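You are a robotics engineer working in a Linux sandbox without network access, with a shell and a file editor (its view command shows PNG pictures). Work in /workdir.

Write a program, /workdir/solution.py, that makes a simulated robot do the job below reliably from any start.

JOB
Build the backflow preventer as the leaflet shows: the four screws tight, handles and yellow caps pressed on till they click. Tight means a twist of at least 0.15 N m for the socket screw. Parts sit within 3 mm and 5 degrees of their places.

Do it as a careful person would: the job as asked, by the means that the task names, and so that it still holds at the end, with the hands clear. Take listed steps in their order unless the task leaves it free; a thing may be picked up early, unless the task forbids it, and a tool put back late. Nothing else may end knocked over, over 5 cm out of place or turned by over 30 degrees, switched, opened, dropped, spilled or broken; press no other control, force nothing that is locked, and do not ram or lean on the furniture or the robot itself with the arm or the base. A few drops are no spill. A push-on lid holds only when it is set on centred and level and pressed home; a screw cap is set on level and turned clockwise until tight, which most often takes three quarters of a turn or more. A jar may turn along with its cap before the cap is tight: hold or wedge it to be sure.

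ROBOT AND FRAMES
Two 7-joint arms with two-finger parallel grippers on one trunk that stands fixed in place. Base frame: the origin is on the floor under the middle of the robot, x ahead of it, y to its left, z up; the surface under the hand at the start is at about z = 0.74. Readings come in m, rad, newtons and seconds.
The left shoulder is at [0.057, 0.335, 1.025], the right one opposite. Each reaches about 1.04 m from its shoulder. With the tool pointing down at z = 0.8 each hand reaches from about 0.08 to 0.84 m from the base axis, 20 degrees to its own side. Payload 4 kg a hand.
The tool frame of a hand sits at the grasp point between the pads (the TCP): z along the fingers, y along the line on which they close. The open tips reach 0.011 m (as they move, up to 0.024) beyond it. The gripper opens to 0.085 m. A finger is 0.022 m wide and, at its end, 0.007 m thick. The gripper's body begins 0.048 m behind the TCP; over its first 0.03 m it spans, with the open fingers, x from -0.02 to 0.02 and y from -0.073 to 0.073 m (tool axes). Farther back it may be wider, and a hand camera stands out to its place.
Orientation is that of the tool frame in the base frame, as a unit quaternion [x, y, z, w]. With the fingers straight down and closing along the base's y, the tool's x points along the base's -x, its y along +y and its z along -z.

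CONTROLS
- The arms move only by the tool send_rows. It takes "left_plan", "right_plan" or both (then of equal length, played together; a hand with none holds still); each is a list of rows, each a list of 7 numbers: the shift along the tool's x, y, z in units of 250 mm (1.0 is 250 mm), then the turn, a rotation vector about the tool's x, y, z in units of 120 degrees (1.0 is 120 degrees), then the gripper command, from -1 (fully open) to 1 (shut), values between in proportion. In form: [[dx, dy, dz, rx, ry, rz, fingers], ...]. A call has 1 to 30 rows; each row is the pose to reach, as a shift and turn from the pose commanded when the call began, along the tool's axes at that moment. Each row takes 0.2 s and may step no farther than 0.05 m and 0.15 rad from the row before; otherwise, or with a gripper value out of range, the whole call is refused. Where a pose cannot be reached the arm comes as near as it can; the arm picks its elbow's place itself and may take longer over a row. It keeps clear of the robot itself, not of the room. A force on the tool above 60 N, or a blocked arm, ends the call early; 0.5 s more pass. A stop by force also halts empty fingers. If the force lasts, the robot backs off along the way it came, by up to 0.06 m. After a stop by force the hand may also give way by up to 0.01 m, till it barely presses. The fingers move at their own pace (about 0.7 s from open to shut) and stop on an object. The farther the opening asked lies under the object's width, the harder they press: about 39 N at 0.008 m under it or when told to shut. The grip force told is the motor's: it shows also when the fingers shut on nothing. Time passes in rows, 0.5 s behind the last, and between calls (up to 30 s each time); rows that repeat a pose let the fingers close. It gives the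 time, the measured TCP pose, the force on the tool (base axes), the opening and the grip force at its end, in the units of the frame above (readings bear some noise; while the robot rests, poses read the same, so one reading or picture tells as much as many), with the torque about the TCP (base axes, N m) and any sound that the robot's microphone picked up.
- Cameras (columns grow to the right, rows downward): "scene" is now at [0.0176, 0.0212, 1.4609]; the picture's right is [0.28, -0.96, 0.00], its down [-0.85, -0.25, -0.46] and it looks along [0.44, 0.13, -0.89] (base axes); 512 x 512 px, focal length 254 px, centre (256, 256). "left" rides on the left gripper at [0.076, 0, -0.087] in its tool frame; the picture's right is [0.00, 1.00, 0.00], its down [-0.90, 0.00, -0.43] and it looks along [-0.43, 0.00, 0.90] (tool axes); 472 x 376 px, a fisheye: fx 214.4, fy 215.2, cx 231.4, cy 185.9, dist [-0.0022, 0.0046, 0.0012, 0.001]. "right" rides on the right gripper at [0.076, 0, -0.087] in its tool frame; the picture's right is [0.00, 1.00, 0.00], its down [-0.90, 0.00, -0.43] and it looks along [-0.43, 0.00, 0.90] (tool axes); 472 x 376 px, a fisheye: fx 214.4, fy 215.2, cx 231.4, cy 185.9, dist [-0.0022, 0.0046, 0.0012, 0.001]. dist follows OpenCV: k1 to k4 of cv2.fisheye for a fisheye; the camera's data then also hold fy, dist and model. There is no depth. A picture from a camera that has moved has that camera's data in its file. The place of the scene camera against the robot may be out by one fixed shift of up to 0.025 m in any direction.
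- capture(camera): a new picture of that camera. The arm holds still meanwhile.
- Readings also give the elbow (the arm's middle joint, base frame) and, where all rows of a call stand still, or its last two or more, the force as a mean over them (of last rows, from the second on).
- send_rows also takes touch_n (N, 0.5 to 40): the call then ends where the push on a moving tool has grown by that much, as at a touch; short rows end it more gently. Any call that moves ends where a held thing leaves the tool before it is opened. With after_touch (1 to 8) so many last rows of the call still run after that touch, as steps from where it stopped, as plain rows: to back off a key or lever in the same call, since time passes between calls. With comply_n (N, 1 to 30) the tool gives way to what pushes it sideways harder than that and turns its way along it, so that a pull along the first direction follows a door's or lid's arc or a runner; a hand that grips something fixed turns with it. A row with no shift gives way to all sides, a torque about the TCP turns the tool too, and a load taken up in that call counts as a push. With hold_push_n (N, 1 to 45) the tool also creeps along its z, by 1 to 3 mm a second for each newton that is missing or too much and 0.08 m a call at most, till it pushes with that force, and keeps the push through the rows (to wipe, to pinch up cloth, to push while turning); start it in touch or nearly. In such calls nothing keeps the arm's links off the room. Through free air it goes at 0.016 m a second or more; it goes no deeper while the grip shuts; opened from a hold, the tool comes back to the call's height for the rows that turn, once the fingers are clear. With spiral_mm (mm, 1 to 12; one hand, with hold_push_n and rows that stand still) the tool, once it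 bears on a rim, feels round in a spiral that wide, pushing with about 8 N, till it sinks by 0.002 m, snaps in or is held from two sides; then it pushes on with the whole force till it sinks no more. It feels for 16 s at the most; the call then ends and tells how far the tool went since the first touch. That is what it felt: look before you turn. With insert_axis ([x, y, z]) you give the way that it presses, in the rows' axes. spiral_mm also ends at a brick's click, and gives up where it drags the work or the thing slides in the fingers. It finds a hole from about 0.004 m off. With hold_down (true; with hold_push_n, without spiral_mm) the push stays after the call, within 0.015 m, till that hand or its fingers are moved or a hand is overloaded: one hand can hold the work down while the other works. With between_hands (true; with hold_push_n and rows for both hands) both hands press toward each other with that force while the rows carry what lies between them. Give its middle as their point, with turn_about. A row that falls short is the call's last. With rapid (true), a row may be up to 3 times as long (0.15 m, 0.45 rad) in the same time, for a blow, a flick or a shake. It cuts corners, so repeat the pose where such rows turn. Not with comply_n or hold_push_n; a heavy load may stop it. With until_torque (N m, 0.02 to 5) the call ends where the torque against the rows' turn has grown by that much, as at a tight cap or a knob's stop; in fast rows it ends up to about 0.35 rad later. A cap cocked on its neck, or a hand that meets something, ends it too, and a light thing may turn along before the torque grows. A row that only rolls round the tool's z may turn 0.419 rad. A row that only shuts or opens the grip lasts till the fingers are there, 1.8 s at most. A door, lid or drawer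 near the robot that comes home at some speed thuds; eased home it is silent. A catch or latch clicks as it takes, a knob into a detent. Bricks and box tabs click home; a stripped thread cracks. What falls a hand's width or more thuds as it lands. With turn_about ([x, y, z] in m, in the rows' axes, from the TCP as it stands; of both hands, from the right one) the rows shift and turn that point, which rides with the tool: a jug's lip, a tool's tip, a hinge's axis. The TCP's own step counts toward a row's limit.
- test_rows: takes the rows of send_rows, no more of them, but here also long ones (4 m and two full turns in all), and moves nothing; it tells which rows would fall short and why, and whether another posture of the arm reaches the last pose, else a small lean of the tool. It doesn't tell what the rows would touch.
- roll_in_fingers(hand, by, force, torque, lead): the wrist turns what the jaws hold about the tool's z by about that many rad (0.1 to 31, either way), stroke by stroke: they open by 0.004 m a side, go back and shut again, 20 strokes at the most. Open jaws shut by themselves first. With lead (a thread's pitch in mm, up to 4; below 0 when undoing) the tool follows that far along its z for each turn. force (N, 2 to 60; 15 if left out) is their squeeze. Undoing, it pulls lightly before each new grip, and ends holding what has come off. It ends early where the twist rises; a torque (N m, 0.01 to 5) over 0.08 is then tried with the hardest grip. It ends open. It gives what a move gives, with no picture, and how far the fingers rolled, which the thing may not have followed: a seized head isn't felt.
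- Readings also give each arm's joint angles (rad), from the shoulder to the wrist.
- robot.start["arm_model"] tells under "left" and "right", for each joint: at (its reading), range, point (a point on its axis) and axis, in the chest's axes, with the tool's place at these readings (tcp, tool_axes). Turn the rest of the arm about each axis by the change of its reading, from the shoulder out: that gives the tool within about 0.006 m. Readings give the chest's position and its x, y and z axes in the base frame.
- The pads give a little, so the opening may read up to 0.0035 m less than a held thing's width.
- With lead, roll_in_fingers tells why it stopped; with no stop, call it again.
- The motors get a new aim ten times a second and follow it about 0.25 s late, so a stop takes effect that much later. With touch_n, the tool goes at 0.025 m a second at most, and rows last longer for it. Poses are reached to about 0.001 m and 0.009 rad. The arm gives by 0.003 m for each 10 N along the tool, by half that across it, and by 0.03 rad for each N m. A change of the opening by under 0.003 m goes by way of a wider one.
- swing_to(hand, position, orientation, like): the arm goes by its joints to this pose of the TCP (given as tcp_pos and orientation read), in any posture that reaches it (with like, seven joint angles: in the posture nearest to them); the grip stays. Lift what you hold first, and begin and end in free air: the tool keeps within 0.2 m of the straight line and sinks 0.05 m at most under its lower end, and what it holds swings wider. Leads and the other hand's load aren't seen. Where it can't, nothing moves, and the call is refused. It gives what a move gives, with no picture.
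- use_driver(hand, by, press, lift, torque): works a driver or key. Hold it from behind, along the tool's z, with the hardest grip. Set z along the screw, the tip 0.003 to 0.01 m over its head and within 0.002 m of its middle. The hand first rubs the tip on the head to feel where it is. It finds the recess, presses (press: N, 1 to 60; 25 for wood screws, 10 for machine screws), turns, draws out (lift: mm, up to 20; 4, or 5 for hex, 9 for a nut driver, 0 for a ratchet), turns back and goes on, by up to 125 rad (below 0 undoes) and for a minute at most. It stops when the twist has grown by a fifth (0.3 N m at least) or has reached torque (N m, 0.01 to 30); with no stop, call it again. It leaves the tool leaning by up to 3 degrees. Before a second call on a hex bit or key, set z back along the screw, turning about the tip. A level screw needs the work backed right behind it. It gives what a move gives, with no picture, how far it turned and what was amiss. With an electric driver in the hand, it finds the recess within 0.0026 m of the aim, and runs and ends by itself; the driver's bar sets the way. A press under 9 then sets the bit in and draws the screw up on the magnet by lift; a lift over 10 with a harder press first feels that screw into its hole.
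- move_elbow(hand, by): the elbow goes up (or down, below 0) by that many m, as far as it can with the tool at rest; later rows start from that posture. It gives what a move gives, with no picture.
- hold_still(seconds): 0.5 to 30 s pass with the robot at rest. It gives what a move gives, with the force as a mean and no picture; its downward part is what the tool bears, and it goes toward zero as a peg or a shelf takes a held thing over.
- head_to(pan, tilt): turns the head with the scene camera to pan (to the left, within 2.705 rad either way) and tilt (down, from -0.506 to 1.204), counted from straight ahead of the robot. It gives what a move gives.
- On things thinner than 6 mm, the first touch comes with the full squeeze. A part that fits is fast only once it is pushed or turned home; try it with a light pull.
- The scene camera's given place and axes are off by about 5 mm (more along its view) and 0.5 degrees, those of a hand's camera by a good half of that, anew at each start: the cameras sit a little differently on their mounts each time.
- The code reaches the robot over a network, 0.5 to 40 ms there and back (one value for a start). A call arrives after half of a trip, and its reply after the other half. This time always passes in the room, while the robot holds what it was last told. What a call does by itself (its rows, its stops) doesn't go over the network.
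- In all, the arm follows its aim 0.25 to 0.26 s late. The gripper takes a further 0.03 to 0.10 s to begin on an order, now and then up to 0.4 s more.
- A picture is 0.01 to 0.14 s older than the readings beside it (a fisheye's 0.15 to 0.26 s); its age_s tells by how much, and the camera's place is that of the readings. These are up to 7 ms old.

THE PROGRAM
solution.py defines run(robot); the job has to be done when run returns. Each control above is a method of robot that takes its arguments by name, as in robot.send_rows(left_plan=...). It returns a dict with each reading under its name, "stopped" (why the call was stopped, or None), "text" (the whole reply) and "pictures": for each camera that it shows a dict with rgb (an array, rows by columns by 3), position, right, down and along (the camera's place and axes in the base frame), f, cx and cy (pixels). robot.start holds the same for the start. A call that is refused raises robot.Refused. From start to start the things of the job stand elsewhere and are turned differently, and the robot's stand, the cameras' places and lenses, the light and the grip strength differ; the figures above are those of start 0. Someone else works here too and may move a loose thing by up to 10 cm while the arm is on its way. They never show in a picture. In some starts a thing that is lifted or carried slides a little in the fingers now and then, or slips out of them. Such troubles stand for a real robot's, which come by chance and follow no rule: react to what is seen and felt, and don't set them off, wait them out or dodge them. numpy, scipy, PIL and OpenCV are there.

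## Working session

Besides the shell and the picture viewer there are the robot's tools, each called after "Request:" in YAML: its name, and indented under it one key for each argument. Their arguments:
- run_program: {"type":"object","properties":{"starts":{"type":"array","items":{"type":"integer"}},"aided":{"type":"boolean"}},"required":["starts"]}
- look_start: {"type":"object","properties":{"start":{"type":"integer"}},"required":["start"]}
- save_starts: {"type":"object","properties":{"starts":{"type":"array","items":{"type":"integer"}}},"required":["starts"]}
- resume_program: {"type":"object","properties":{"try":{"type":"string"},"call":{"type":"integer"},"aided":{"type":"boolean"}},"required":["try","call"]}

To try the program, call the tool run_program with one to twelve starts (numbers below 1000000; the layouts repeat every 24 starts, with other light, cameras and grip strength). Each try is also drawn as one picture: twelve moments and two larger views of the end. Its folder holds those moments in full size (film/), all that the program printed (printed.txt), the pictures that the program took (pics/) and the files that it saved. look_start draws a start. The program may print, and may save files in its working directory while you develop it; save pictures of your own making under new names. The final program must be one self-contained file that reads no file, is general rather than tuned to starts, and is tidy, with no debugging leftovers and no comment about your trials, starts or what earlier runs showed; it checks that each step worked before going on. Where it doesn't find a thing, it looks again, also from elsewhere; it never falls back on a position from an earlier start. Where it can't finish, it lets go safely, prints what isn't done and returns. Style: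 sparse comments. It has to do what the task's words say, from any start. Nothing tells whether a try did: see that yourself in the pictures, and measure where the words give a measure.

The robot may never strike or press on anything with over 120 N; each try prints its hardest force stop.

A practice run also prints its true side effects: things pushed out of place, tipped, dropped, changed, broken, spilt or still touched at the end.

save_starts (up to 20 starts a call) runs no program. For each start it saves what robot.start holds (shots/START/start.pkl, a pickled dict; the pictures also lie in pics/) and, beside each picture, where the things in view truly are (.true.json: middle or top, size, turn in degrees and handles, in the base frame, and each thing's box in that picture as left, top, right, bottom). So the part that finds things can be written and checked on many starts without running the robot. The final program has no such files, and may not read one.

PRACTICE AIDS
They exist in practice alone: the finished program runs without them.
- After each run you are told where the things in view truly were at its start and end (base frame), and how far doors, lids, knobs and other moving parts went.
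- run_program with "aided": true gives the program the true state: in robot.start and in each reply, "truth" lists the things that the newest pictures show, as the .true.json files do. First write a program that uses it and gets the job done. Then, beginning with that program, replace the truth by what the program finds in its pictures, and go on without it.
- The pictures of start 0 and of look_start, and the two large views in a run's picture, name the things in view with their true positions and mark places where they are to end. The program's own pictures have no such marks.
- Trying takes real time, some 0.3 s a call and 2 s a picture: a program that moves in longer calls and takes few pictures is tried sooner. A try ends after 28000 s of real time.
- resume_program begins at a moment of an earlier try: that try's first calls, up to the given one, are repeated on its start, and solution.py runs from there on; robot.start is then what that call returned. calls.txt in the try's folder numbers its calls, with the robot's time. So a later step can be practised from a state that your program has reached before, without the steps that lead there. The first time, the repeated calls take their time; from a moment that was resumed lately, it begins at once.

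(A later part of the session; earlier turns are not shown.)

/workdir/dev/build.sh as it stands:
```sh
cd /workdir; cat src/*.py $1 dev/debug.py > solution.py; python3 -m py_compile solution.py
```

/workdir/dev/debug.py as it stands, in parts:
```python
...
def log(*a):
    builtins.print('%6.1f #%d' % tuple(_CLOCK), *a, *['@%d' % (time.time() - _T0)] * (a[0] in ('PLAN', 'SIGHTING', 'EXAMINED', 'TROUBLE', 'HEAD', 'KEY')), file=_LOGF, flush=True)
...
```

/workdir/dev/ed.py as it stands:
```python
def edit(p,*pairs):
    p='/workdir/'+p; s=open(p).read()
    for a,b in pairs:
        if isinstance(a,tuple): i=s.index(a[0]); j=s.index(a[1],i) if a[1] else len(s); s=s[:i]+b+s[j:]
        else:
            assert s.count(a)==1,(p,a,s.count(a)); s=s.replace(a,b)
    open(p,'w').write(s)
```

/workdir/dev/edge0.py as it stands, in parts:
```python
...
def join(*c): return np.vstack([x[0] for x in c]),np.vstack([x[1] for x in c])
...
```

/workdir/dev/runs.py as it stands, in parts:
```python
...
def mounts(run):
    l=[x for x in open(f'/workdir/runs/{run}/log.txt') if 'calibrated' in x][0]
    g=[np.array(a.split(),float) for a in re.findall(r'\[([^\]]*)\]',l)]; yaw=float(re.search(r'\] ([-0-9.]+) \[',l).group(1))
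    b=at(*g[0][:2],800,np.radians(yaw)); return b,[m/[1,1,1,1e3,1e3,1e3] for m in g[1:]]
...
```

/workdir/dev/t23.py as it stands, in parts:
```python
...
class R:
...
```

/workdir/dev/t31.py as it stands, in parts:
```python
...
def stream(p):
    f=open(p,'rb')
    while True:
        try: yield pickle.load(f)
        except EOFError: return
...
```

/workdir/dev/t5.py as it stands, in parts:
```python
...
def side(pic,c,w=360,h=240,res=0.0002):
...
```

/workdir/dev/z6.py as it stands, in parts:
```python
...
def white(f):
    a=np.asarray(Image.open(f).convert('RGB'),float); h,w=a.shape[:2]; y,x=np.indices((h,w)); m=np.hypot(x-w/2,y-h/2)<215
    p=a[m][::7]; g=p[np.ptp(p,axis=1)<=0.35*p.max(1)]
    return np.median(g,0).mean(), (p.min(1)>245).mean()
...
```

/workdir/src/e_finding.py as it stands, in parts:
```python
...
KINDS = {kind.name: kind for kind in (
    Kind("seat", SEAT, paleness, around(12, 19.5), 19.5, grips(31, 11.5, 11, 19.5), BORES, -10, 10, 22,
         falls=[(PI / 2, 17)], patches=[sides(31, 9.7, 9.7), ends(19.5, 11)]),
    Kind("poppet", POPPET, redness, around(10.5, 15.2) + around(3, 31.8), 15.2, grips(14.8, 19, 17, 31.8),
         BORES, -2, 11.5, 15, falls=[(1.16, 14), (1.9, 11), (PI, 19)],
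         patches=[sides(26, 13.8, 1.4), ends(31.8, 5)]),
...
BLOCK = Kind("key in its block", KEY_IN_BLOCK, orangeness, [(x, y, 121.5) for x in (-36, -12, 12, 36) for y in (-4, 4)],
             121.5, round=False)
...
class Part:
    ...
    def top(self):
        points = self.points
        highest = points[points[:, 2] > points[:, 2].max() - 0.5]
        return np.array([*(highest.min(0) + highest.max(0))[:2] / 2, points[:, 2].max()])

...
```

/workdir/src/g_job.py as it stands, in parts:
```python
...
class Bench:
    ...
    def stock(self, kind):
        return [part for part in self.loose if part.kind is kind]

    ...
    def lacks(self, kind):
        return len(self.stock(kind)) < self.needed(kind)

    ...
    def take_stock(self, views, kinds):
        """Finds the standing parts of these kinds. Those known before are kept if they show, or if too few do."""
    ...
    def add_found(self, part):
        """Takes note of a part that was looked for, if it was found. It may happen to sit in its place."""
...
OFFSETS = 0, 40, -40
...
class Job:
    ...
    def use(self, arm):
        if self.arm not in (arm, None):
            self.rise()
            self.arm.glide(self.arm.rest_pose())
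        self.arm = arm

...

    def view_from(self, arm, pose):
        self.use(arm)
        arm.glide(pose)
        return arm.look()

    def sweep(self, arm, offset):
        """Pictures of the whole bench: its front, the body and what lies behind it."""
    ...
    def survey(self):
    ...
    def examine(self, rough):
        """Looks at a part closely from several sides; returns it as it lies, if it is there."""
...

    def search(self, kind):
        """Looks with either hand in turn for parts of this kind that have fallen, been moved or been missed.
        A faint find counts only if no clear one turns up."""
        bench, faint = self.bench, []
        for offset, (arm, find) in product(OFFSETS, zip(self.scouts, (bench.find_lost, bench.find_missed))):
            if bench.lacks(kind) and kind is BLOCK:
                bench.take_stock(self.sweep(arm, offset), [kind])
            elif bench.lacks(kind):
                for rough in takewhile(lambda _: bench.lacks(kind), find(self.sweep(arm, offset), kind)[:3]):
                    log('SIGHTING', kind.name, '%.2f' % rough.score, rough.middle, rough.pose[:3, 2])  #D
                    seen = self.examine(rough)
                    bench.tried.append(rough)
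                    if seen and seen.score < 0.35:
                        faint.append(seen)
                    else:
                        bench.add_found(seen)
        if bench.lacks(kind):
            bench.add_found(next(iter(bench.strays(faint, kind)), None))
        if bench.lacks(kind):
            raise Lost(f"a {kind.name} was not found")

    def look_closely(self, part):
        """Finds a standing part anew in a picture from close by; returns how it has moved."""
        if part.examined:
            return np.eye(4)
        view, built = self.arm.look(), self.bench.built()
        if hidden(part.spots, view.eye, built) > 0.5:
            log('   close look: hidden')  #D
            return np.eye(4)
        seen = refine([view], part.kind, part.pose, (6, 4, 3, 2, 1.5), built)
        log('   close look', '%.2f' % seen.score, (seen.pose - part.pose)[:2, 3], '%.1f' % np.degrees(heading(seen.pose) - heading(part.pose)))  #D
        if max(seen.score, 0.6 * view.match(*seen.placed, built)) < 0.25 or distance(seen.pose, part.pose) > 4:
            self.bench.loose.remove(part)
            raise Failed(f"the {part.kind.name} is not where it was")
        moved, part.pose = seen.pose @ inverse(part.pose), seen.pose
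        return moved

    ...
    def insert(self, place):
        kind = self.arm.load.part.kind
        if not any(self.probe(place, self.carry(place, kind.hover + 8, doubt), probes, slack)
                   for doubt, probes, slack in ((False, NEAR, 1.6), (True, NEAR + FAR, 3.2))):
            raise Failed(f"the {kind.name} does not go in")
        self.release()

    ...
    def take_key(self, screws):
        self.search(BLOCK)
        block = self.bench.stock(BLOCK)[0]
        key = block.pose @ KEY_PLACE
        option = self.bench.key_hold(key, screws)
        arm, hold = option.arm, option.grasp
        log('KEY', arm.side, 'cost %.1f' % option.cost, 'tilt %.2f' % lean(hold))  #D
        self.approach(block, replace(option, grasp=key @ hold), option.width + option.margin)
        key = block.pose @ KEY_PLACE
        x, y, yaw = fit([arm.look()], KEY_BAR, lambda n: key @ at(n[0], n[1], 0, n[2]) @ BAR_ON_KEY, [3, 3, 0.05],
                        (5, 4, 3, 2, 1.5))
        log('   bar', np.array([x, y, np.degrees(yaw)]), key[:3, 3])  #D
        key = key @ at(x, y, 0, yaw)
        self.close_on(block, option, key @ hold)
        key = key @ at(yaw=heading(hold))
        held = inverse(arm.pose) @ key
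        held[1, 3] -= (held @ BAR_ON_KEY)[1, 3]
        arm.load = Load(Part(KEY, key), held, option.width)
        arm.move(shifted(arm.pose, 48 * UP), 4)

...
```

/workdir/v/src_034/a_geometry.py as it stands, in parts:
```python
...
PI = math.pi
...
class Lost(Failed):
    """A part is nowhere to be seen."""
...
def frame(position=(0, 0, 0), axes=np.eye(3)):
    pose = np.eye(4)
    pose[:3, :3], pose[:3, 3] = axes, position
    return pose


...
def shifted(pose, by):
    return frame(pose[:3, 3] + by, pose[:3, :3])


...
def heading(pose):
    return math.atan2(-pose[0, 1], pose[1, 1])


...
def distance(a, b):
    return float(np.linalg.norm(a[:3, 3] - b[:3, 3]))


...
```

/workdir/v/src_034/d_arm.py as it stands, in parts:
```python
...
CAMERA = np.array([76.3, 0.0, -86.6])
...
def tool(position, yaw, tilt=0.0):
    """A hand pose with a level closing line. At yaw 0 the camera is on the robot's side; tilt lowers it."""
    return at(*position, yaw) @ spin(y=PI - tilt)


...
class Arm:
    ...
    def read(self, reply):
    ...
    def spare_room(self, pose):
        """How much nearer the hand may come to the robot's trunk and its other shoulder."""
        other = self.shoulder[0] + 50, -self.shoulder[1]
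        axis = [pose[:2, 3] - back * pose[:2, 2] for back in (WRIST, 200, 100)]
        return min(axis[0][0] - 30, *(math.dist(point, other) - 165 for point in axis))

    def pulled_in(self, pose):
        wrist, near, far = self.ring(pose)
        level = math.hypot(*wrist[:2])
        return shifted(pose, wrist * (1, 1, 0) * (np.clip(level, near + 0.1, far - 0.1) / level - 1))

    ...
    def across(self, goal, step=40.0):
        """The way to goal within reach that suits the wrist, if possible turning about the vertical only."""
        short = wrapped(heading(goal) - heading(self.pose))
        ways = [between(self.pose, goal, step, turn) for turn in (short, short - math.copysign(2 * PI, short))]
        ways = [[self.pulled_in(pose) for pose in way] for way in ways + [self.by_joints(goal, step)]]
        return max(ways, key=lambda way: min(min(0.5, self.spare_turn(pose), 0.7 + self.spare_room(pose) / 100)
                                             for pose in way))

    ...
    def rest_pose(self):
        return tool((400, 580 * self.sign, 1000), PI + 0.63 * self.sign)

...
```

```bash
cd /workdir && python3 - <<'E'
import glob,re,os
for d in sorted(glob.glob('runs/029_*')+glob.glob('runs/03[0-4]_*')):
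    if not os.path.exists(d+'/log.txt') or 'start82' in d: continue
    L=open(d+'/log.txt').read().split('\n'); top=None; rough=None; o=[]
    for i,l in enumerate(L):
        if 'SIGHTING' in l: rough=l.split()[4]
        if 'PLAN' in l: rough=None
        if 'sightings' in l: top=L[i+1].split()[:2]
        if 'EXAMINED' in l and 'array' in l and rough and '/' in top[1]: o.append('%s %s+%s'%(l.split()[3][:3],top[1].split('/')[0],rough))
    if o: print(d[5:],' | '.join(o))
E
```

```text
029_start1 cap 0.78+0.64 | han 0.68+0.71
029_start10 cov 0.29+0.10
029_start11 cov 0.50+0.53 | scr 0.43+0.37 | han 0.45+0.40
029_start2 pop 0.52+0.37 | pop 0.49+0.57 | cap 0.85+0.82 | cap 0.81+0.82
029_start20 sea 0.51+0.38 | sea 0.59+0.22
029_start3 scr 0.39+0.31 | scr 0.35+0.33 | cap 0.85+0.84 | cap 0.76+0.59
029_start4 sea 0.52+0.80 | han 0.48+0.55 | han 0.51+0.58 | scr 0.66+0.60 | scr 0.50+0.43
029_start5 han 0.68+0.65 | cap 0.88+0.73
029_start6 scr 0.36+0.52
029_start7 scr 0.55+0.50 | cap 0.80+0.82
029_start8 gas 0.63+0.62 | cov 0.49+0.56 | cap 0.79+0.79 | scr 0.43+0.35
029_start9 sea 0.54+0.69 | pop 0.53+0.33 | han 0.62+0.66
030_start13 scr 0.49+0.46 | cap 0.74+0.84
030_start14 gas 0.63+0.66 | han 0.60+0.70
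030_start15 gas 0.67+0.62 | gas 0.70+0.58
030_start16 gas 0.63+0.62 | cov 0.52+0.55 | cov 0.51+0.52 | cap 0.78+0.86
030_start17 gas 0.65+0.54 | gas 0.76+0.62 | cov 0.44+0.39 | han 0.57+0.74
030_start18 cap 0.82+0.88 | han 0.70+0.62 | han 0.62+0.53
030_start19 sea 0.64+0.77 | pop 0.68+0.57 | pop 0.60+0.46 | pop 0.53+0.47
030_start20 cov 0.56+0.61 | cap 0.46+0.60
030_start21 scr 0.61+0.53 | scr 0.44+0.18 | han 0.70+0.68
030_start22 sea 0.54+0.56 | sea 0.73+0.78 | pop 0.60+0.57
030_start23 gas 0.27+0.36 | gas 0.27+0.37 | cov 0.34+0.29 | cov 0.33+0.31 | scr 0.40+0.40
031_start48 pop 0.72+0.61 | cov 0.67+0.50 | scr 0.55+0.25 | scr 0.49+0.25 | scr 0.62+0.21 | scr 0.55+0.22
031_start49 cov 0.49+0.57
031_start51 pop 0.68+0.68
031_start54 cap 0.81+0.64
031_start55 han 0.73+0.66
031_start57 sea 0.59+0.69
031_start58 scr 0.70+0.74
031_start59 cov 0.68+0.68
032_start61 sea 0.63+0.62 | scr 0.64+0.65
032_start64 sea 0.59+0.71
032_start65 sea 0.73+0.75
032_start67 pop 0.69+0.71
033_start73 sea 0.61+0.75 | cov 0.63+0.53 | han 0.63+0.60 | cap 0.76+0.68
033_start74 scr 0.66+0.79 | scr 0.33+0.39
033_start76 cap 0.48+0.65 | cap 0.78+0.71
033_start78 cov 0.69+0.65 | scr 0.49+0.26
033_start80 han 0.53+0.55 | cap 0.78+0.69 | cap 0.74+0.82
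034_start84 han 0.67+0.66
034_start85 sea 0.55+0.44 | scr 0.27+0.19 | scr 0.28+0.18 | scr 0.33+0.23 | scr 0.28+0.20 | scr 0.25+0.28 | scr 0.26+0.15 | scr 0.30+0.19 | scr 0.32+0.15 | scr 0.32+0.18 | scr 0.27+0.24
034_start86 sea 0.74+0.79
034_start88 scr 0.47+0.42
034_start89 han 0.70+0.55
034_start90 sea 0.60+0.74
034_start91 pop 0.72+0.74
034_start93 gas 0.72+0.70 | cov 0.64+0.59
034_start95 pop 0.56+0.52 | cov 0.70+0.64 | scr 0.36+0.33
```

```bash
cd /workdir && export OMP_NUM_THREADS=1 OPENBLAS_NUM_THREADS=1 && python3 - <<'E'
import re
p='src/g_job.py'; s=open(p).read()
a=s.index('    def search(self, kind):'); b=s.index('    def look_closely(self, part):')
s=s[:a]+'''    def sightings(self, kind):
        """Rough sightings of parts that have fallen, been moved or been missed, from either hand's camera in turn."""
        for offset, (arm, find) in product(OFFSETS, zip(self.scouts, (self.bench.find_lost, self.bench.find_missed))):
            yield from find(self.sweep(arm, offset), kind)[:3]

    def search(self, kind):
        """Follows up sightings till no part of this kind lacks. A faint find counts only if no clear one turns up."""
        bench, sightings, faint = self.bench, self.sightings(kind), {}
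        while bench.lacks(kind) and (rough := next(sightings, None)):
            log('SIGHTING', kind.name, '%.2f' % rough.score, rough.middle, rough.pose[:3, 2])  #D
            seen = self.examine(rough)
            bench.tried.append(rough)
            if seen and seen.score + rough.score < 0.6:
                faint[seen] = seen.score + rough.score
            else:
                bench.add_found(seen)
        if bench.lacks(kind):
            bench.add_found(max(faint, key=faint.get, default=None))
        if bench.lacks(kind):
            raise Lost(f"a {kind.name} was not found")

    def find_block(self):
        bench = self.bench
        for offset, arm in product(OFFSETS, self.scouts):
            if bench.lacks(BLOCK):
                bench.take_stock(self.sweep(arm, offset), [BLOCK])
            if not bench.lacks(BLOCK):
                return bench.stock(BLOCK)[0]
        raise Lost("the key was not found")

'''+s[b:]
s=s.replace('''        self.search(BLOCK)
        block = self.bench.stock(BLOCK)[0]
''','''        block = self.find_block()
''')
open(p,'w').write(s)
E
awk 'length>120 && !/#D$/ {print FILENAME": "FNR": "length}' src/*.py; bash dev/build.sh; cat dev/debug.py; cat > dev/z7.py <<'E'
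from w2 import *
import glob
seen=set()
for d in sorted(glob.glob('runs/03[34]_*')):
    run=d[5:]; b,ms=mounts(run); key=(round(b[0,3]/10),round(b[1,3]/10))
    if key in seen: continue
    seen.add(key); st=next(stream(f'{d}/calls.pkl'))[2]; arms=Job(R(st)).arms
    o=''
    for arm in sorted(arms,key=lambda arm: np.linalg.norm(arm.shoulder - b[:3, 3])):
      for offset in OFFSETS:
        rows = [y + offset for y in (170, -20, -220)][::arm.sign]
        spots = ([(-210, y, 190, -0.15) for y in rows] + [(-70, y, 190, -0.2) for y in rows[::-1]] + [(-30, side * 110 * arm.sign - 20 + offset, 200, -0.55) for side in (1, -1)])
        arm.pose=arm.rest_pose(); pull=[]; turn=room=999
        for spot in spots:
            g=b @ tool(spot[:3], PI, spot[3]) @ frame(-CAMERA); way=arm.across(arm.pulled_in(g)); arm.pose=way[-1]
            pull.append(distance(g,way[-1])); turn=min(turn,*map(arm.spare_turn,way)); room=min(room,*map(arm.spare_room,way))
        o+=' | %s pull %3.0f turn %.2f room %3.0f'%(arm.side[0],max(pull),turn,room)
    print(b[:2,3].round(),'%.0f'%np.degrees(heading(b)),o,flush=True)
E
timeout 550 python3 dev/z7.py
```

```text
import pickle, time, traceback, builtins
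np.set_printoptions(precision=2, suppress=True, linewidth=170)
_LOGF = open('log.txt', 'w')
_CLOCK = [0.0, 0]; _T0 = time.time()
def log(*a):
    builtins.print('%6.1f #%d' % tuple(_CLOCK), *a, *['@%d' % (time.time() - _T0)] * (a[0] in ('PLAN', 'SIGHTING', 'EXAMINED', 'TROUBLE', 'HEAD', 'KEY')), file=_LOGF, flush=True)
def extra(rep):
    return ' | '.join(l for l in rep['text'].split('\n') if l and not l.startswith(('time','left_','right_','chest','head','left joints','right joints')))
class Spy:
    def __init__(s, robot):
        s.r = robot; s.start = robot.start; s.Refused = robot.Refused; s.f = open('calls.pkl', 'wb')
        pickle.dump(('start', {}, robot.start), s.f)
    def __getattr__(s, name):
        def call(**kw):
            try: rep = getattr(s.r, name)(**kw)
            except s.Refused as e:
                log('REFUSED', name, e); pickle.dump((name, kw, str(e)), s.f); s.f.flush(); raise
            _CLOCK[0] = rep.get('time', _CLOCK[0]); _CLOCK[1] += 1
            pickle.dump((name, kw, rep), s.f); s.f.flush()
            if name != 'capture':
                side = kw.get('hand') or ('left' if 'left_plan' in kw else 'right')
                if side + '_tcp_pos' in rep:
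                    opts = {k: v for k, v in kw.items() if 'plan' not in k and k not in ('hand', 'position', 'orientation', 'like')}
                    log('    .', name, side[0], len(kw.get(side + '_plan', ())), opts or '', np.array(rep[side + '_tcp_pos']) * 1000, 'gap %.1f' % (rep[side + '_finger_gap'] * 1000),
                        'grip', rep[side + '_grip_force'], 'F', rep[side + '_ft_force'], 'T', rep[side + '_ft_torque'], 'q', np.array(rep[side + '_joint angles']), extra(rep)[:600])
            else: log('    . capture', kw['camera'])
            return rep
        return call
_run = run
def run(robot):
    try: _run(Spy(robot))
    except BaseException:
        log(traceback.format_exc()); raise
def true_screw(job, screw):
    rep = job.robot.capture(camera=job.arm.side)
    for t in rep.get('truth', ()):
        if t['name'] == 'socket screw' and np.linalg.norm(np.array(t['centre'][:2]) * 1000 - screw.pose[:2, 3]) < 8:
            return t['yaw'], t['centre'][2]
_NAMES = {'check seat':'seat','check poppet':'poppet','cover gasket':'gasket','domed cover':'cover','socket screw':'screw','wing handle':'handle','test cap':'cap'}
def truth(job, rough):
    rep = job.robot.capture(camera=job.arm.side)
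    ts = [t for t in rep.get('truth', ()) if _NAMES.get(t['name']) == rough.kind.name]
    t = min(ts, key=lambda t: np.linalg.norm(np.array(t['centre']) * 1000 - rough.middle), default=None)
    return t and 'TRUE %s' % {k: v for k, v in t.items() if k not in ('name', 'box', 'handles')}
[495. 140.] 0  | l pull 148 turn 0.44 room  94 | l pull 148 turn 0.30 room 133 | l pull 136 turn 0.56 room  55 | r pull   0 turn 1.12 room -96 | r pull  19 turn 1.24 room -97 | r pull  26 turn 0.99 room -76
[545.  90.] 0  | l pull  86 turn 0.52 room  66 | l pull  97 turn 0.39 room 102 | l pull  67 turn 0.64 room  33 | r pull   6 turn 0.95 room -30 | r pull   0 turn 1.08 room -45 | r pull  35 turn 0.83 room  -5
[745. -10.] -0  | r pull   0 turn 0.83 room 194 | r pull  22 turn 0.94 room 177 | r pull   0 turn 0.72 room 215 | l pull  44 turn 1.00 room 167 | l pull  14 turn 0.88 room 181 | l pull  74 turn 1.12 room 157
[595.  90.] -0  | l pull  39 turn 0.49 room  95 | l pull  48 turn 0.36 room 127 | l pull  23 turn 0.62 room  66 | r pull   0 turn 0.94 room  15 | r pull  15 turn 1.07 room   4 | r pull   0 turn 0.81 room  34
[595. -60.] -0  | r pull  44 turn 0.46 room 110 | r pull  32 turn 0.59 room  80 | r pull  50 turn 0.33 room 143 | l pull   0 turn 0.97 room   8 | l pull   0 turn 0.84 room  24 | l pull  32 turn 1.10 room   1
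[495.  90.] -0  | l pull 130 turn 0.53 room  46 | l pull 146 turn 0.47 room  84 | l pull 106 turn 0.66 room   9 | r pull  34 turn 0.96 room -69 | r pull   0 turn 1.09 room -92 | r pull  68 turn 0.84 room -37
[595. 140.] -0  | l pull  49 turn 0.33 room 135 | l pull  49 turn 0.20 room 169 | l pull  42 turn 0.46 room 103 | r pull  24 turn 1.11 room   2 | r pull  59 turn 1.25 room  -2 | r pull   0 turn 0.97 room  12
[545.  40.] -0  | l pull  61 turn 0.67 room  25 | l pull  82 turn 0.55 room  58 | l pull  36 turn 0.79 room  -5 | r pull  42 turn 0.80 room   1 | r pull  13 turn 0.93 room -24 | r pull  67 turn 0.68 room  32
[495.  40.] -0  | l pull  99 turn 0.69 room  -1 | l pull 125 turn 0.56 room  36 | l pull  69 turn 0.82 room -37 | r pull  76 turn 0.81 room -28 | r pull  43 turn 0.93 room -62 | r pull 106 turn 0.68 room   8
[695. 140.] 0  | l pull   0 turn 0.48 room 200 | l pull   0 turn 0.40 room 229 | l pull   0 turn 0.57 room 174 | r pull  76 turn 1.20 room  98 | r pull 109 turn 1.34 room  82 | r pull  43 turn 1.06 room 108
[645.  90.] -0  | l pull   0 turn 0.52 room 130 | l pull   0 turn 0.40 room 158 | l pull   0 turn 0.64 room 104 | r pull   7 turn 0.96 room  62 | r pull  40 turn 1.10 room  53 | r pull   0 turn 0.83 room  78
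[595.  40.] 0  | l pull  19 turn 0.65 room  59 | l pull  36 turn 0.52 room  87 | l pull   0 turn 0.78 room  34 | r pull   3 turn 0.78 room  40 | r pull   0 turn 0.91 room  19 | r pull  23 turn 0.65 room  65
[595. -10.] 0  | r pull  28 turn 0.62 room  73 | r pull   8 turn 0.75 room  46 | r pull  41 turn 0.49 room 103 | l pull   0 turn 0.81 room  29 | l pull  14 turn 0.68 room  52 | l pull   0 turn 0.94 room  12
[545. -10.] -0  | r pull  72 turn 0.65 room  41 | r pull  48 turn 0.77 room   9 | r pull  89 turn 0.52 room  75 | l pull  28 turn 0.83 room -12 | l pull  55 turn 0.71 room  17 | l pull   0 turn 0.95 room -34
[645. 140.] 0  | l pull   0 turn 0.37 room 166 | l pull   0 turn 0.27 room 197 | l pull   0 turn 0.49 room 136 | r pull  49 turn 1.13 room  52 | r pull  83 turn 1.28 room  41 | r pull  15 turn 1.00 room  59
[595.  40.] 0  | l pull  19 turn 0.65 room  59 | l pull  35 turn 0.52 room  87 | l pull   0 turn 0.78 room  34 | r pull   3 turn 0.78 room  40 | r pull   0 turn 0.91 room  19 | r pull  23 turn 0.65 room  66
[675. 166.] 45  | l pull  78 turn 1.27 room 267 | l pull  39 turn 1.21 room 267 | l pull 118 turn 1.29 room 267 | r pull   0 turn 0.95 room 181 | r pull   0 turn 0.95 room 141 | r pull   0 turn 0.95 room 221
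```

```bash
cd /workdir && export OMP_NUM_THREADS=1 OPENBLAS_NUM_THREADS=1 && python3 - <<'E'
import sys; sys.path.insert(0,'dev')
from ed import edit
edit('src/g_job.py',
('''    def view_from(self, arm, pose):
        self.use(arm)
''','''    def view_from(self, arm, pose):
        while arm.spare_room(arm.pulled_in(pose)) < 0:
            pose = shifted(pose, (10, 0, 0))
        self.use(arm)
'''))
edit('dev/z7.py',('frame(-CAMERA); way=','''frame(-CAMERA); g0=g
            while arm.spare_room(arm.pulled_in(g)) < 0: g=shifted(g,(10,0,0))
            way='''),('distance(g,way[-1])','distance(g0,way[-1])'))
E
bash dev/build.sh; timeout 550 python3 dev/z7.py | grep "^\[495\|^\[545"; python3 dev/undef.py | grep -v "attr?\|unused local"; cat dev/mkdrop.py
```

```text
[495. 140.] 0  | l pull 148 turn 0.44 room  94 | l pull 148 turn 0.30 room 133 | l pull 136 turn 0.56 room  55 | r pull 100 turn 1.12 room  -9 | r pull 106 turn 1.24 room -21 | r pull  90 turn 0.99 room   2
[545.  90.] 0  | l pull  86 turn 0.52 room  66 | l pull  97 turn 0.39 room 102 | l pull  67 turn 0.64 room  33 | r pull  40 turn 0.95 room   6 | r pull  50 turn 1.08 room   4 | r pull  35 turn 0.83 room   2
[495.  90.] -0  | l pull 130 turn 0.53 room  46 | l pull 146 turn 0.47 room  84 | l pull 106 turn 0.66 room   9 | r pull  90 turn 0.96 room   6 | r pull 100 turn 1.09 room  -3 | r pull  68 turn 0.84 room   2
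[545.  40.] -0  | l pull  61 turn 0.67 room  25 | l pull  82 turn 0.55 room  58 | l pull  36 turn 0.79 room   3 | r pull  42 turn 0.80 room   1 | r pull  30 turn 0.93 room   1 | r pull  67 turn 0.68 room  32
[495.  40.] -0  | l pull  99 turn 0.69 room   3 | l pull 125 turn 0.56 room  36 | l pull  69 turn 0.82 room   2 | r pull  76 turn 0.81 room   2 | r pull  80 turn 0.93 room   1 | r pull 106 turn 0.68 room   8
[545. -10.] -0  | r pull  72 turn 0.65 room  41 | r pull  48 turn 0.77 room   9 | r pull  89 turn 0.52 room  75 | l pull  28 turn 0.83 room   4 | l pull  55 turn 0.71 room  17 | l pull  40 turn 0.95 room   2
UNDEF top 965 self
UNDEF top 965 points
UNDEF top 965 highest
unused global _
import pickle,sys,json
# usage: mkdrop.py '{start: "seat*,poppet*", ...}' seed cap   (* = drop once, ! = the cornered one, T = tighten, E = early moves, K = key with a slide, coverU / coverS = toppled first)
plan=eval(sys.argv[1]); table=[]
for s,todo in plan.items():
    st=pickle.load(open(f'/workdir/shots/{s}/start.pkl','rb')); table.append((list(st['left_tcp_pos'])+list(st['right_tcp_pos']),todo,s))
open('/workdir/dev/drop.py','w').write('''

TABLE_ = %r
SEED_ = %s
_send = Arm.send
DROP = [None]
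def send(self, rows, **options):
    if self.load and DROP[0] is not None:
        if DROP[0] < len(rows) and not options:
            k, DROP[0], load, self.load = DROP[0], None, self.load, None
            self.command, shut = float(max(1 - 2 * (load.width + 8) / OPEN, -1)), self.command
            plan = [[*map(float, row), shut if i < k else self.command] for i, row in enumerate(rows[:k + 3])]
            self.call(self.robot.send_rows, **{self.side + "_plan": plan})
            log('DROPPED', load.part.kind.name, (self.pose @ load.held)[:3, 3])
            self.fingers(load.width + 8)
            raise Failed('dropped')
        DROP[0] = max(DROP[0] - len(rows), 0)
    _send(self, rows, **options)
Arm.send = send
SLIDE_ = [np.eye(4)]
_key_hold, _take_key, _insert = Bench.key_hold, Job.take_key, Job.insert
def key_hold(self, key, screws):
    o = _key_hold(self, key, screws)
    return replace(o, grasp=o.grasp @ SLIDE_[0])
def take_key(self, screws):
    _take_key(self, screws); load = self.arm.load
    log('TRUE HELD', load.held[:3, 3], load.held[:3, 2], self.arm.gap); load.held = SLIDE_[0] @ load.held; log('BELIEF', load.held[:3, 3], load.held[:3, 2])
    SLIDE_[0] = np.eye(4)
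def insert(self, place):
    load = self.arm.load
    if load.part.kind is KEY and len(SLIDE_) > 1:
        load.held = SLIDE_.pop() @ load.held; log('BELIEF', load.held[:3, 3], load.held[:3, 2])
    _insert(self, place)
Bench.key_hold, Job.take_key, Job.insert = key_hold, take_key, insert
def topple(self, how):
    bench, kind = self.bench, KINDS['cover']; part = bench.stock(kind)[0]
    stances = [spin(x=s * 1.7) if how == 'U' else spin(y=s * 1.4) for s in (1, -1)]
    stances = [shifted(s, -kind.shape.lowest(s) * UP) for s in stances]
    picks = bench.grasps(part, kind.grips + kind.side_grips, (14, 7)); choices = []
    for stance in stances:
        good = best_grips(picks, 16, lambda g: setting_cost(kind, g, stance))
        for spot in bench.free_spots(part):
            around = bench.surroundings(spot, part)
            for k in range(6):
                place = spot @ at(yaw=k * PI / 6) @ stance
                choices.append((place, combine(picks, releases(self.arms, kind, place, around, good), None, extra=around.cost(kind.shape, [spot @ at(z=1, yaw=k * PI / 6)]))))
    place, option = best_choice(choices)
    if option.cost < math.inf: self.persist(self.advance, part, place, option, tries=1)
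    else: log('NO TOPPLE')
def build(self):
    here = np.array(list(self.robot.start['left_tcp_pos']) + list(self.robot.start['right_tcp_pos']))
    _, todo, s = min(TABLE_, key=lambda t: np.linalg.norm(here - t[0]))
    rng = np.random.default_rng(s + SEED_)
    self.survey()
    for item in todo.split(','):
        try:
            if item == 'T': self.tighten(); continue
            if item == 'E':
                for move in self.bench.early_moves():
                    with suppress(Failed):
                        self.persist(self.advance, *move, tries=1)
                continue
            if item[0] == 'K':
                log('ITEM', item)
                x, z, p = map(float, item[1:].split('/')); SLIDE_[:] = [at(x, 0, z) @ spin(y=p), at(-5, 0, 1) @ spin(y=-0.04)]
                screws = [p for p in self.bench.fitted if p.kind.shape is SCREW]
                for screw in screws: self.persist(self.run_down, screw)
                self.persist(self.tighten_with_key, screws, tries=2); log('DONE', item); continue
            kind = KINDS[item.strip('*!US')]
            if item[-1] in 'US': topple(self, item[-1])
            if '!' in item:
                part = min(self.bench.stock(kind), key=lambda p: distance(p.pose, self.bench.table))
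                self.bench.fitted += [Part(kind, p) for p in self.bench.open_places(kind)[1:]]
                self.bench.loose = [p for p in self.bench.loose if p is part or p.kind is not kind]
            DROP[0] = int(rng.integers(3, 21)) if '*' in item else None
            log('ITEM', item, DROP[0])
            self.persist(self.fit_next, kind, tries=3)
            log('DONE', item)
        except Failed as trouble:
            log('GAVE UP', item, trouble); print('GAVE UP', item, trouble)
        if _CLOCK[0] > %s: break
Job.build = build
'''%(table,sys.argv[2],sys.argv[3]))
```

```bash
cd /workdir && cat > dev/miss.py <<'E'


_find_standing, HIDE = find_standing, [True, None]
def find_standing(views, kinds, area, least=0.28):
    found = _find_standing(views, kinds, area, least)
    if HIDE[0] and HIDE[1] is None:
        HIDE[0] = np.mean([v.white.mean() for v in views[:8]]) < 205
        HIDE[1] = [p for p in found if p.kind.name == 'screw'][1].pose
        log('HIDE', HIDE[0], HIDE[1][:3, 3])
    return [p for p in found if not HIDE[0] or distance(p.pose, HIDE[1]) > 15]
def build(self):
    self.survey()
    HIDE[0] = False
    log('SURVEYED', len(self.bench.loose), [a.side for a in self.scouts], len(self.bench.clutter))
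    self.search(KINDS['screw'])
    log('SEARCHED', [p.pose[:3, 3] for p in self.bench.stock(KINDS['screw'])], self.find_block().pose[:3, 3])
Job.build = build
E
bash dev/build.sh dev/miss.py
```

```text
(no output)
```

Request:
run_program:
  starts: [85,72,82]
  aided: true

```text
start 85: the program ran to its end; ended at 152 s after 76 calls; force stops 0; side effects: none; picture: runs/035_start85/film.png
truly, at the start (base frame, m): check seat middle [0.392, -0.124, 0.75], turned -107.0 degrees; check poppet middle [0.417, 0.044, 0.756], turned 163.0 degrees; check seat middle [0.491, 0.033, 0.75], turned 77.0 degrees; check poppet middle [0.364, 0.078, 0.756], turned -90.0 degrees; cover gasket middle [0.511, 0.278, 0.759], turned -91.0 degrees; domed cover middle [0.376, 0.271, 0.756], turned -95.0 degrees; socket screw middle [0.458, 0.176, 0.756], turned 156.0 degrees; socket screw middle [0.512, 0.143, 0.756], turned 19.0 degrees; socket screw middle [0.5, 0.095, 0.756], turned 132.0 degrees; socket screw middle [0.467, -0.024, 0.756], turned 23.0 degrees; wing handle middle [0.563, -0.186, 0.749], turned 15.0 degrees; wing handle middle [0.415, 0.125, 0.749], turned -90.0 degrees; test cap middle [0.347, -0.055, 0.748], turned 162.0 degrees; test cap middle [0.403, -0.031, 0.748], turned -159.0 degrees; test cap middle [0.434, -0.205, 0.748], turned -143.0 degrees; yellow plug middle [0.511, -0.26, 0.747], turned -90.0 degrees
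truly, at the end (base frame, m): check seat middle [0.392, -0.124, 0.75], turned -107.0 degrees; check poppet middle [0.417, 0.044, 0.756], turned 163.0 degrees; check seat middle [0.491, 0.033, 0.75], turned 77.0 degrees; check poppet middle [0.364, 0.078, 0.756], turned -90.0 degrees; cover gasket middle [0.511, 0.278, 0.759], turned -91.0 degrees; domed cover middle [0.376, 0.271, 0.756], turned -95.0 degrees; socket screw middle [0.458, 0.176, 0.756], turned 156.0 degrees; socket screw middle [0.512, 0.143, 0.756], turned 19.0 degrees; socket screw middle [0.5, 0.095, 0.756], turned 132.0 degrees; socket screw middle [0.467, -0.024, 0.756], turned 23.0 degrees; wing handle middle [0.563, -0.186, 0.749], turned 15.0 degrees; wing handle middle [0.415, 0.125, 0.749], turned -90.0 degrees; test cap middle [0.347, -0.055, 0.748], turned 162.0 degrees; test cap middle [0.403, -0.031, 0.748], turned -159.0 degrees; test cap middle [0.434, -0.205, 0.748], turned -143.0 degrees; blue plug middle [0.512, -0.536, 0.747], turned -90.0 degrees

start 72: the program ran to its end; ended at 284 s after 134 calls; force stops 0; side effects: none; picture: runs/035_start72/film.png
truly, at the start (base frame, m): check seat middle [0.21, -0.011, 0.75], turned -173.0 degrees; check poppet middle [0.279, -0.063, 0.756], turned -110.0 degrees; check seat middle [0.447, 0.202, 0.75], turned -72.0 degrees; check poppet middle [0.249, -0.111, 0.756], turned 81.0 degrees; cover gasket middle [0.354, 0.308, 0.759], turned -86.0 degrees; domed cover middle [0.26, 0.381, 0.756], turned 101.0 degrees; socket screw middle [0.413, 0.276, 0.756], turned 174.0 degrees; socket screw middle [0.477, -0.086, 0.756], turned 16.0 degrees; socket screw middle [0.32, -0.137, 0.756], turned -89.0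 degrees; socket screw middle [0.302, -0.181, 0.756], turned -85.0 degrees; wing handle middle [0.444, 0.059, 0.749], turned -75.0 degrees; wing handle middle [0.276, 0.064, 0.749], turned 59.0 degrees; test cap middle [0.434, 0.127, 0.748], turned -11.0 degrees; test cap middle [0.324, 0.179, 0.748], turned 58.0 degrees; test cap middle [0.335, 0.129, 0.748], turned 53.0 degrees; tee hex key middle [0.498, 0.356, 0.808], turned -2.0 degrees
truly, at the end (base frame, m): check seat middle [0.21, -0.011, 0.75], turned -173.0 degrees; check poppet middle [0.279, -0.063, 0.756], turned -110.0 degrees; check seat middle [0.447, 0.202, 0.75], turned -72.0 degrees; check poppet middle [0.249, -0.111, 0.756], turned 81.0 degrees; cover gasket middle [0.354, 0.308, 0.759], turned -86.0 degrees; domed cover middle [0.26, 0.381, 0.756], turned 101.0 degrees; socket screw middle [0.413, 0.276, 0.756], turned 174.0 degrees; socket screw middle [0.477, -0.086, 0.756], turned 16.0 degrees; socket screw middle [0.32, -0.137, 0.756], turned -89.0 degrees; socket screw middle [0.302, -0.181, 0.756], turned -85.0 degrees; wing handle middle [0.444, 0.059, 0.749], turned -75.0 degrees; wing handle middle [0.276, 0.064, 0.749], turned 59.0 degrees; test cap middle [0.434, 0.127, 0.748], turned -11.0 degrees; tee hex key middle [0.498, 0.356, 0.808], turned -2.0 degrees; blue plug middle [0.412, -0.436, 0.747], turned -90.0 degrees; green plug middle [0.412, -0.392, 0.747], turned -90.0 degrees

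start 82: the program ran to its end; ended at 217 s after 104 calls; force stops 0; side effects: none; picture: runs/035_start82/film.png
truly, at the start (base frame, m): check seat middle [0.509, -0.18, 0.75], turned -149.0 degrees; check poppet middle [0.4, -0.001, 0.756], turned -160.0 degrees; check seat middle [0.312, -0.039, 0.75], turned -72.0 degrees; check poppet middle [0.281, -0.151, 0.756], turned 146.0 degrees; cover gasket middle [0.365, 0.172, 0.759], turned -84.0 degrees; domed cover middle [0.255, 0.242, 0.756], turned -90.0 degrees; socket screw middle [0.249, 0.006, 0.756], turned -56.0 degrees; socket screw middle [0.266, -0.036, 0.756], turned 32.0 degrees; socket screw middle [0.315, -0.108, 0.756], turned -60.0 degrees; socket screw middle [0.56, -0.231, 0.756], turned 177.0 degrees; wing handle middle [0.465, 0.128, 0.749], turned -73.0 degrees; wing handle middle [0.452, -0.058, 0.749], turned 176.0 degrees; test cap middle [0.327, 0.014, 0.748], turned -119.0 degrees; test cap middle [0.234, 0.112, 0.748], turned -94.0 degrees; test cap middle [0.271, 0.061, 0.748], turned -112.0 degrees; tee hex key middle [0.484, 0.261, 0.808], turned 20.0 degrees
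truly, at the end (base frame, m): check seat middle [0.509, -0.18, 0.75], turned -149.0 degrees; check poppet middle [0.4, -0.001, 0.756], turned -160.0 degrees; check seat middle [0.312, -0.039, 0.75], turned -72.0 degrees; check poppet middle [0.281, -0.151, 0.756], turned 146.0 degrees; cover gasket middle [0.365, 0.172, 0.759], turned -84.0 degrees; domed cover middle [0.255, 0.242, 0.756], turned -90.0 degrees; socket screw middle [0.249, 0.006, 0.756], turned -56.0 degrees; socket screw middle [0.266, -0.036, 0.756], turned 32.0 degrees; socket screw middle [0.315, -0.108, 0.756], turned -60.0 degrees; socket screw middle [0.56, -0.231, 0.756], turned 177.0 degrees; wing handle middle [0.465, 0.128, 0.749], turned -73.0 degrees; wing handle middle [0.452, -0.058, 0.749], turned 176.0 degrees; test cap middle [0.327, 0.014, 0.748], turned -119.0 degrees; test cap middle [0.234, 0.112, 0.748], turned -94.0 degrees; test cap middle [0.271, 0.061, 0.748], turned -112.0 degrees; blue plug middle [0.412, -0.536, 0.747], turned -90.0 degrees
Not done: something is in the hand's way. Still to fit: seat, poppet, gasket, cover, screw, handle, cap. The screws are not tight.
```

```bash
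cd /workdir && for s in 85 72 82; do echo == $s; grep -v "    \. " runs/035_start$s/log.txt | grep -v "found [cghp]\|found sea" | cut -c1-220; done; tail -32 runs/035_start82/log.txt | cut -c1-260
```

```text
== 85
  18.1 #5 body 0.64 [584.  32. 800.]
  36.6 #22 flange 0.66 [598.5  41.  800. ]
  89.6 #57 calibrated [594.87  40.13 800.8 ] 0.16 [-0.08  3.2   1.15  5.94  4.09 -3.77] [-0.41  3.6  -1.14 -3.86 -1.57  0.88]
  89.6 #57 HIDE False [457.78 175.72 740.  ]
  89.6 #57    found screw 0.37 [499.84  94.43 740.  ] 0
  89.6 #57    found screw 0.31 [457.78 175.72 740.  ] 0
  89.6 #57    found screw 0.29 [511.59 142.37 740.  ] 0
 126.5 #74    found screw 0.37 [499.84  94.43 740.  ] 0
 126.5 #74    found screw 0.31 [457.78 175.72 740.  ] 0
 126.5 #74    found screw 0.29 [511.59 142.37 740.  ] 0
 126.5 #74    found key in its block 0.69 [637.43 302.22 740.  ] 2
 126.5 #74    found screw 0.57 [467.32 -23.84 740.  ] 0
 126.5 #74 SURVEYED 16 ['right', 'left'] 1768
 126.5 #74 SEARCHED [array([499.84,  94.43, 740.  ]), array([457.78, 175.72, 740.  ]), array([511.59, 142.37, 740.  ]), array([467.32, -23.84, 740.  ])] [637.43 302.22 740.  ]
== 72
  18.4 #5 body 0.71 [508. 156. 800.]
  42.1 #22 flange 0.55 [492.5 145.5 800. ]
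  98.2 #59 calibrated [494.88 140.25 800.75] -0.03 [ 3.21  0.12 -6.91  1.98  0.89 -0.67] [-1.67 -0.36  1.51  5.66 -1.39 -3.26]
  98.2 #59 HIDE True [ 302.13 -181.33  740.  ]
  98.2 #59    found screw 0.65 [ 320.34 -137.27  740.  ] -0
  98.2 #59    found key in its block 0.64 [497.97 356.67 740.  ] 178
  98.2 #59    found screw 0.50 [476.73 -86.35 740.  ] -0
  98.2 #59    found screw 0.45 [413.39 276.02 740.  ] -0
 137.0 #76    found screw 0.65 [ 320.34 -137.27  740.  ] -0
 137.0 #76    found key in its block 0.64 [497.97 356.67 740.  ] 178
 137.0 #76    found screw 0.50 [476.73 -86.35 740.  ] -0
 137.0 #76    found screw 0.45 [413.39 276.02 740.  ] -0
 137.0 #76 SURVEYED 15 ['right', 'left'] 1003
 174.6 #93    found screw 0.65 [ 320.34 -137.27  740.  ] -0
 174.6 #93    found key in its block 0.64 [497.97 356.67 740.  ] 178
 174.6 #93    found screw 0.50 [476.73 -86.35 740.  ] -0
 174.6 #93    found screw 0.45 [413.39 276.02 740.  ] -0
 232.1 #113 SIGHTING screw 0.55 [ 302.17 -181.07  756.5 ] [0. 0. 1.] @334
 271.9 #131    sightings 
      flat 0.79/295 [ 302.2 -181.   756.5] 1.00 
      flat 0.69/276 [ 320.4 -137.2  756.5] 1.00 
      prop 0.65/296 [ 302.2 -181.   757. ] 1.00 
      prop 0.65/296 [ 302.2 -181.   757. ] 1.00 
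      prop 0.56/250 [ 320.4 -137.1  756.8] 1.00
 271.9 #132 EXAMINED screw 4 (array([ 302.21, -181.  ,  756.5 ]), array([0., 0., 1.])) TRUE {'centre': [0.302, -0.181, 0.756], 'size': [0.013, 0.013, 0.033], 'yaw': -85.0, 'tilt': 0, 'foot_top_z': [0.74, 0.773]} @390
 271.9 #132 SEARCHED [array([ 320.34, -137.27,  740.  ]), array([476.73, -86.35, 740.  ]), array([413.39, 276.02, 740.  ]), array([ 302.21, -181.  ,  740.  ])] [497.97 356.67 740.  ]
== 82
  18.4 #5 body 0.70 [496.  56. 800.]
  37.5 #22 flange 0.80 [494.   42.5 800. ]
  92.8 #58 calibrated [494.93  40.11 800.02] 0.02 [ 2.06 -1.24  0.53  1.02  1.86  1.37] [ 0.31 -1.55  2.62  3.69  0.14 -0.51]
  92.8 #58 HIDE True [ 314.9  -107.92  740.  ]
  92.8 #58    found screw 0.69 [ 559.97 -231.21  740.  ] 0
  92.8 #58    found key in its block 0.67 [484.21 260.45 740.  ] 19
  92.8 #58    found screw 0.45 [249.31   6.   740.  ] 0
  92.8 #58    found screw 0.43 [266.66 -36.06 740.  ] 0
 132.2 #76    found screw 0.69 [ 559.97 -231.21  740.  ] 0
 132.2 #76    found key in its block 0.67 [484.21 260.45 740.  ] 19
 132.2 #76    found screw 0.45 [249.31   6.   740.  ] 0
 132.2 #76    found screw 0.43 [266.66 -36.06 740.  ] 0
 132.2 #76 SURVEYED 15 ['right', 'left'] 1985
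 170.5 #93    found screw 0.69 [ 559.97 -231.21  740.  ] 0
 170.5 #93    found key in its block 0.67 [484.21 260.45 740.  ] 19
 170.5 #93    found screw 0.45 [249.31   6.   740.  ] 0
 170.5 #93    found screw 0.43 [266.66 -36.06 740.  ] 0
 170.5 #93 SIGHTING screw 0.21 [ 636.66 -297.89  744.9 ] [-0.83 -0.54  0.12] @265
 208.5 #99    contact [ 0.49 -1.22  2.27] [0.   0.08 0.09] [ 39.4    5.24 -77.86]
 168.3 #90     . send_rows r 6  [445.2 -72.1 886. ] gap 85.0 grip 0.1 F [-0.4, -0.3, -0.5] T [-0.05, 0.0, -0.01] q [ 1.3   0.45  0.58  2.16  0.64  0.25 -1.4 ] 
 168.3 #91     . capture right
 170.5 #92     . send_rows r 8  [446.5 146.6 888. ] gap 85.0 grip 0.1 F [-0.3, 0.4, -0.7] T [0.02, 0.0, 0.0] q [ 1.34  0.73  0.36  1.51  0.39  0.7  -1.37] 
 170.5 #93     . capture right
 170.5 #93    found seat 0.74 [312.45 -39.11 740.  ] 0
 170.5 #93    found seat 0.73 [ 509.01 -180.25  740.  ] 0
 170.5 #93    found gasket 0.72 [365.46 172.39 758.  ] 6
 170.5 #93    found cap 0.71 [327.09  13.91 740.  ] 0
 170.5 #93    found cap 0.70 [271.26  60.81 740.  ] 0
 170.5 #93    found poppet 0.70 [400.47  -0.82 740.  ] 0
 170.5 #93    found screw 0.69 [ 559.97 -231.21  740.  ] 0
 170.5 #93    found handle 0.69 [451.76 -58.01 740.  ] 86
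 170.5 #93    found cap 0.68 [234.76 111.56 740.  ] 0
 170.5 #93    found cover 0.67 [255.03 242.46 740.  ] -0
 170.5 #93    found key in its block 0.67 [484.21 260.45 740.  ] 19
 170.5 #93    found poppet 0.60 [ 281.92 -151.15  740.  ] 0
 170.5 #93    found handle 0.55 [465.84 128.12 740.  ] 17
 170.5 #93    found screw 0.45 [249.31   6.   740.  ] 0
 170.5 #93    found screw 0.43 [266.66 -36.06 740.  ] 0
 170.5 #93 SIGHTING screw 0.21 [ 636.66 -297.89  744.9 ] [-0.83 -0.54  0.12] @265
 197.3 #94     . send_rows r 2  [446.1 146.1 913.6] gap 85.0 grip 0.0 F [0.7, 0.5, 0.0] T [-0.01, 0.04, 0.01] q [ 1.34  0.69  0.35  1.49  0.39  0.76 -1.34] 
 201.2 #95     . send_rows r 17  [ 621.2 -311.6  913. ] gap 85.0 grip 0.1 F [0.2, 0.4, 0.2] T [-0.01, 0.02, 0.04] q [ 0.24  0.69  0.51  1.38 -0.51  1.14 -1.68] 
 205.3 #96     . send_rows r 12 {'touch_n': 7} [ 623.4 -312.6  838.4] gap 85.0 grip 0.1 F [0.1, -0.3, 1.3] T [0.01, 0.03, 0.01] q [ 0.22  0.79  0.47  1.46 -0.57  0.98 -1.6 ] stopped in row 8 (right hand): the force on the tool changed by as much as was asked; 
 206.3 #97     . send_rows r 6 {'touch_n': 7} [ 622.7 -311.4  838.1] gap 85.0 grip 0.3 F [-0.7, -0.6, -1.1] T [0.01, 0.04, 0.05] q [ 0.22  0.79  0.47  1.46 -0.57  0.98 -1.61] stopped in row 2 (right hand): the force on the tool changed by as much as was asked;
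 207.4 #98     . send_rows r 6 {'touch_n': 7} [ 622.2 -311.2  838.2] gap 85.0 grip 0.0 F [-1.3, -0.1, 2.0] T [0.04, 0.11, 0.04] q [ 0.23  0.79  0.47  1.46 -0.57  0.97 -1.62] stopped in row 2 (right hand): the force on the tool changed by as much as was asked; 
 208.5 #99     . send_rows r 3  [ 621.9 -310.5  838.2] gap 85.7 grip 0.4 F [0.8, -1.5, 1.3] T [0.0, 0.08, 0.09] q [ 0.23  0.79  0.47  1.46 -0.57  0.97 -1.62] 
 208.5 #99    contact [ 0.49 -1.22  2.27] [0.   0.08 0.09] [ 39.4    5.24 -77.86]
 210.2 #100     . send_rows r 6  [ 622.2 -311.4  866.6] gap 85.2 grip 0.1 F [0.3, 0.0, 0.0] T [0.02, -0.02, -0.01] q [ 0.24  0.74  0.49  1.45 -0.55  1.02 -1.64] 
 211.2 #101     . hold_still r 0 {'seconds': 0.5} [ 622.1 -311.5  866.4] gap 85.2 grip 0.0 F [0.6, 0.6, -0.3] T [0.02, 0.0, 0.02] q [ 0.24  0.74  0.49  1.45 -0.55  1.02 -1.64] 
 212.2 #102     . hold_still r 0 {'seconds': 0.5} [ 622.1 -311.4  866.5] gap 85.2 grip 0.1 F [0.3, -0.1, -0.4] T [0.0, -0.01, 0.01] q [ 0.24  0.74  0.49  1.45 -0.55  1.02 -1.64] 
 213.4 #103     . send_rows r 3  [ 621.4 -310.6  915.7] gap 85.2 grip 0.0 F [0.2, 0.5, 0.1] T [-0.01, 0.02, -0.01] q [ 0.25  0.68  0.52  1.39 -0.51  1.13 -1.69] 
 216.7 #104     . send_rows r 14  [ 400.  -580.  1000.3] gap 85.2 grip 0.1 F [0.0, 0.8, -0.1] T [0.01, -0.03, 0.02] q [-0.38  0.32  0.34  1.64 -0.11  1.2   0.12] 
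```

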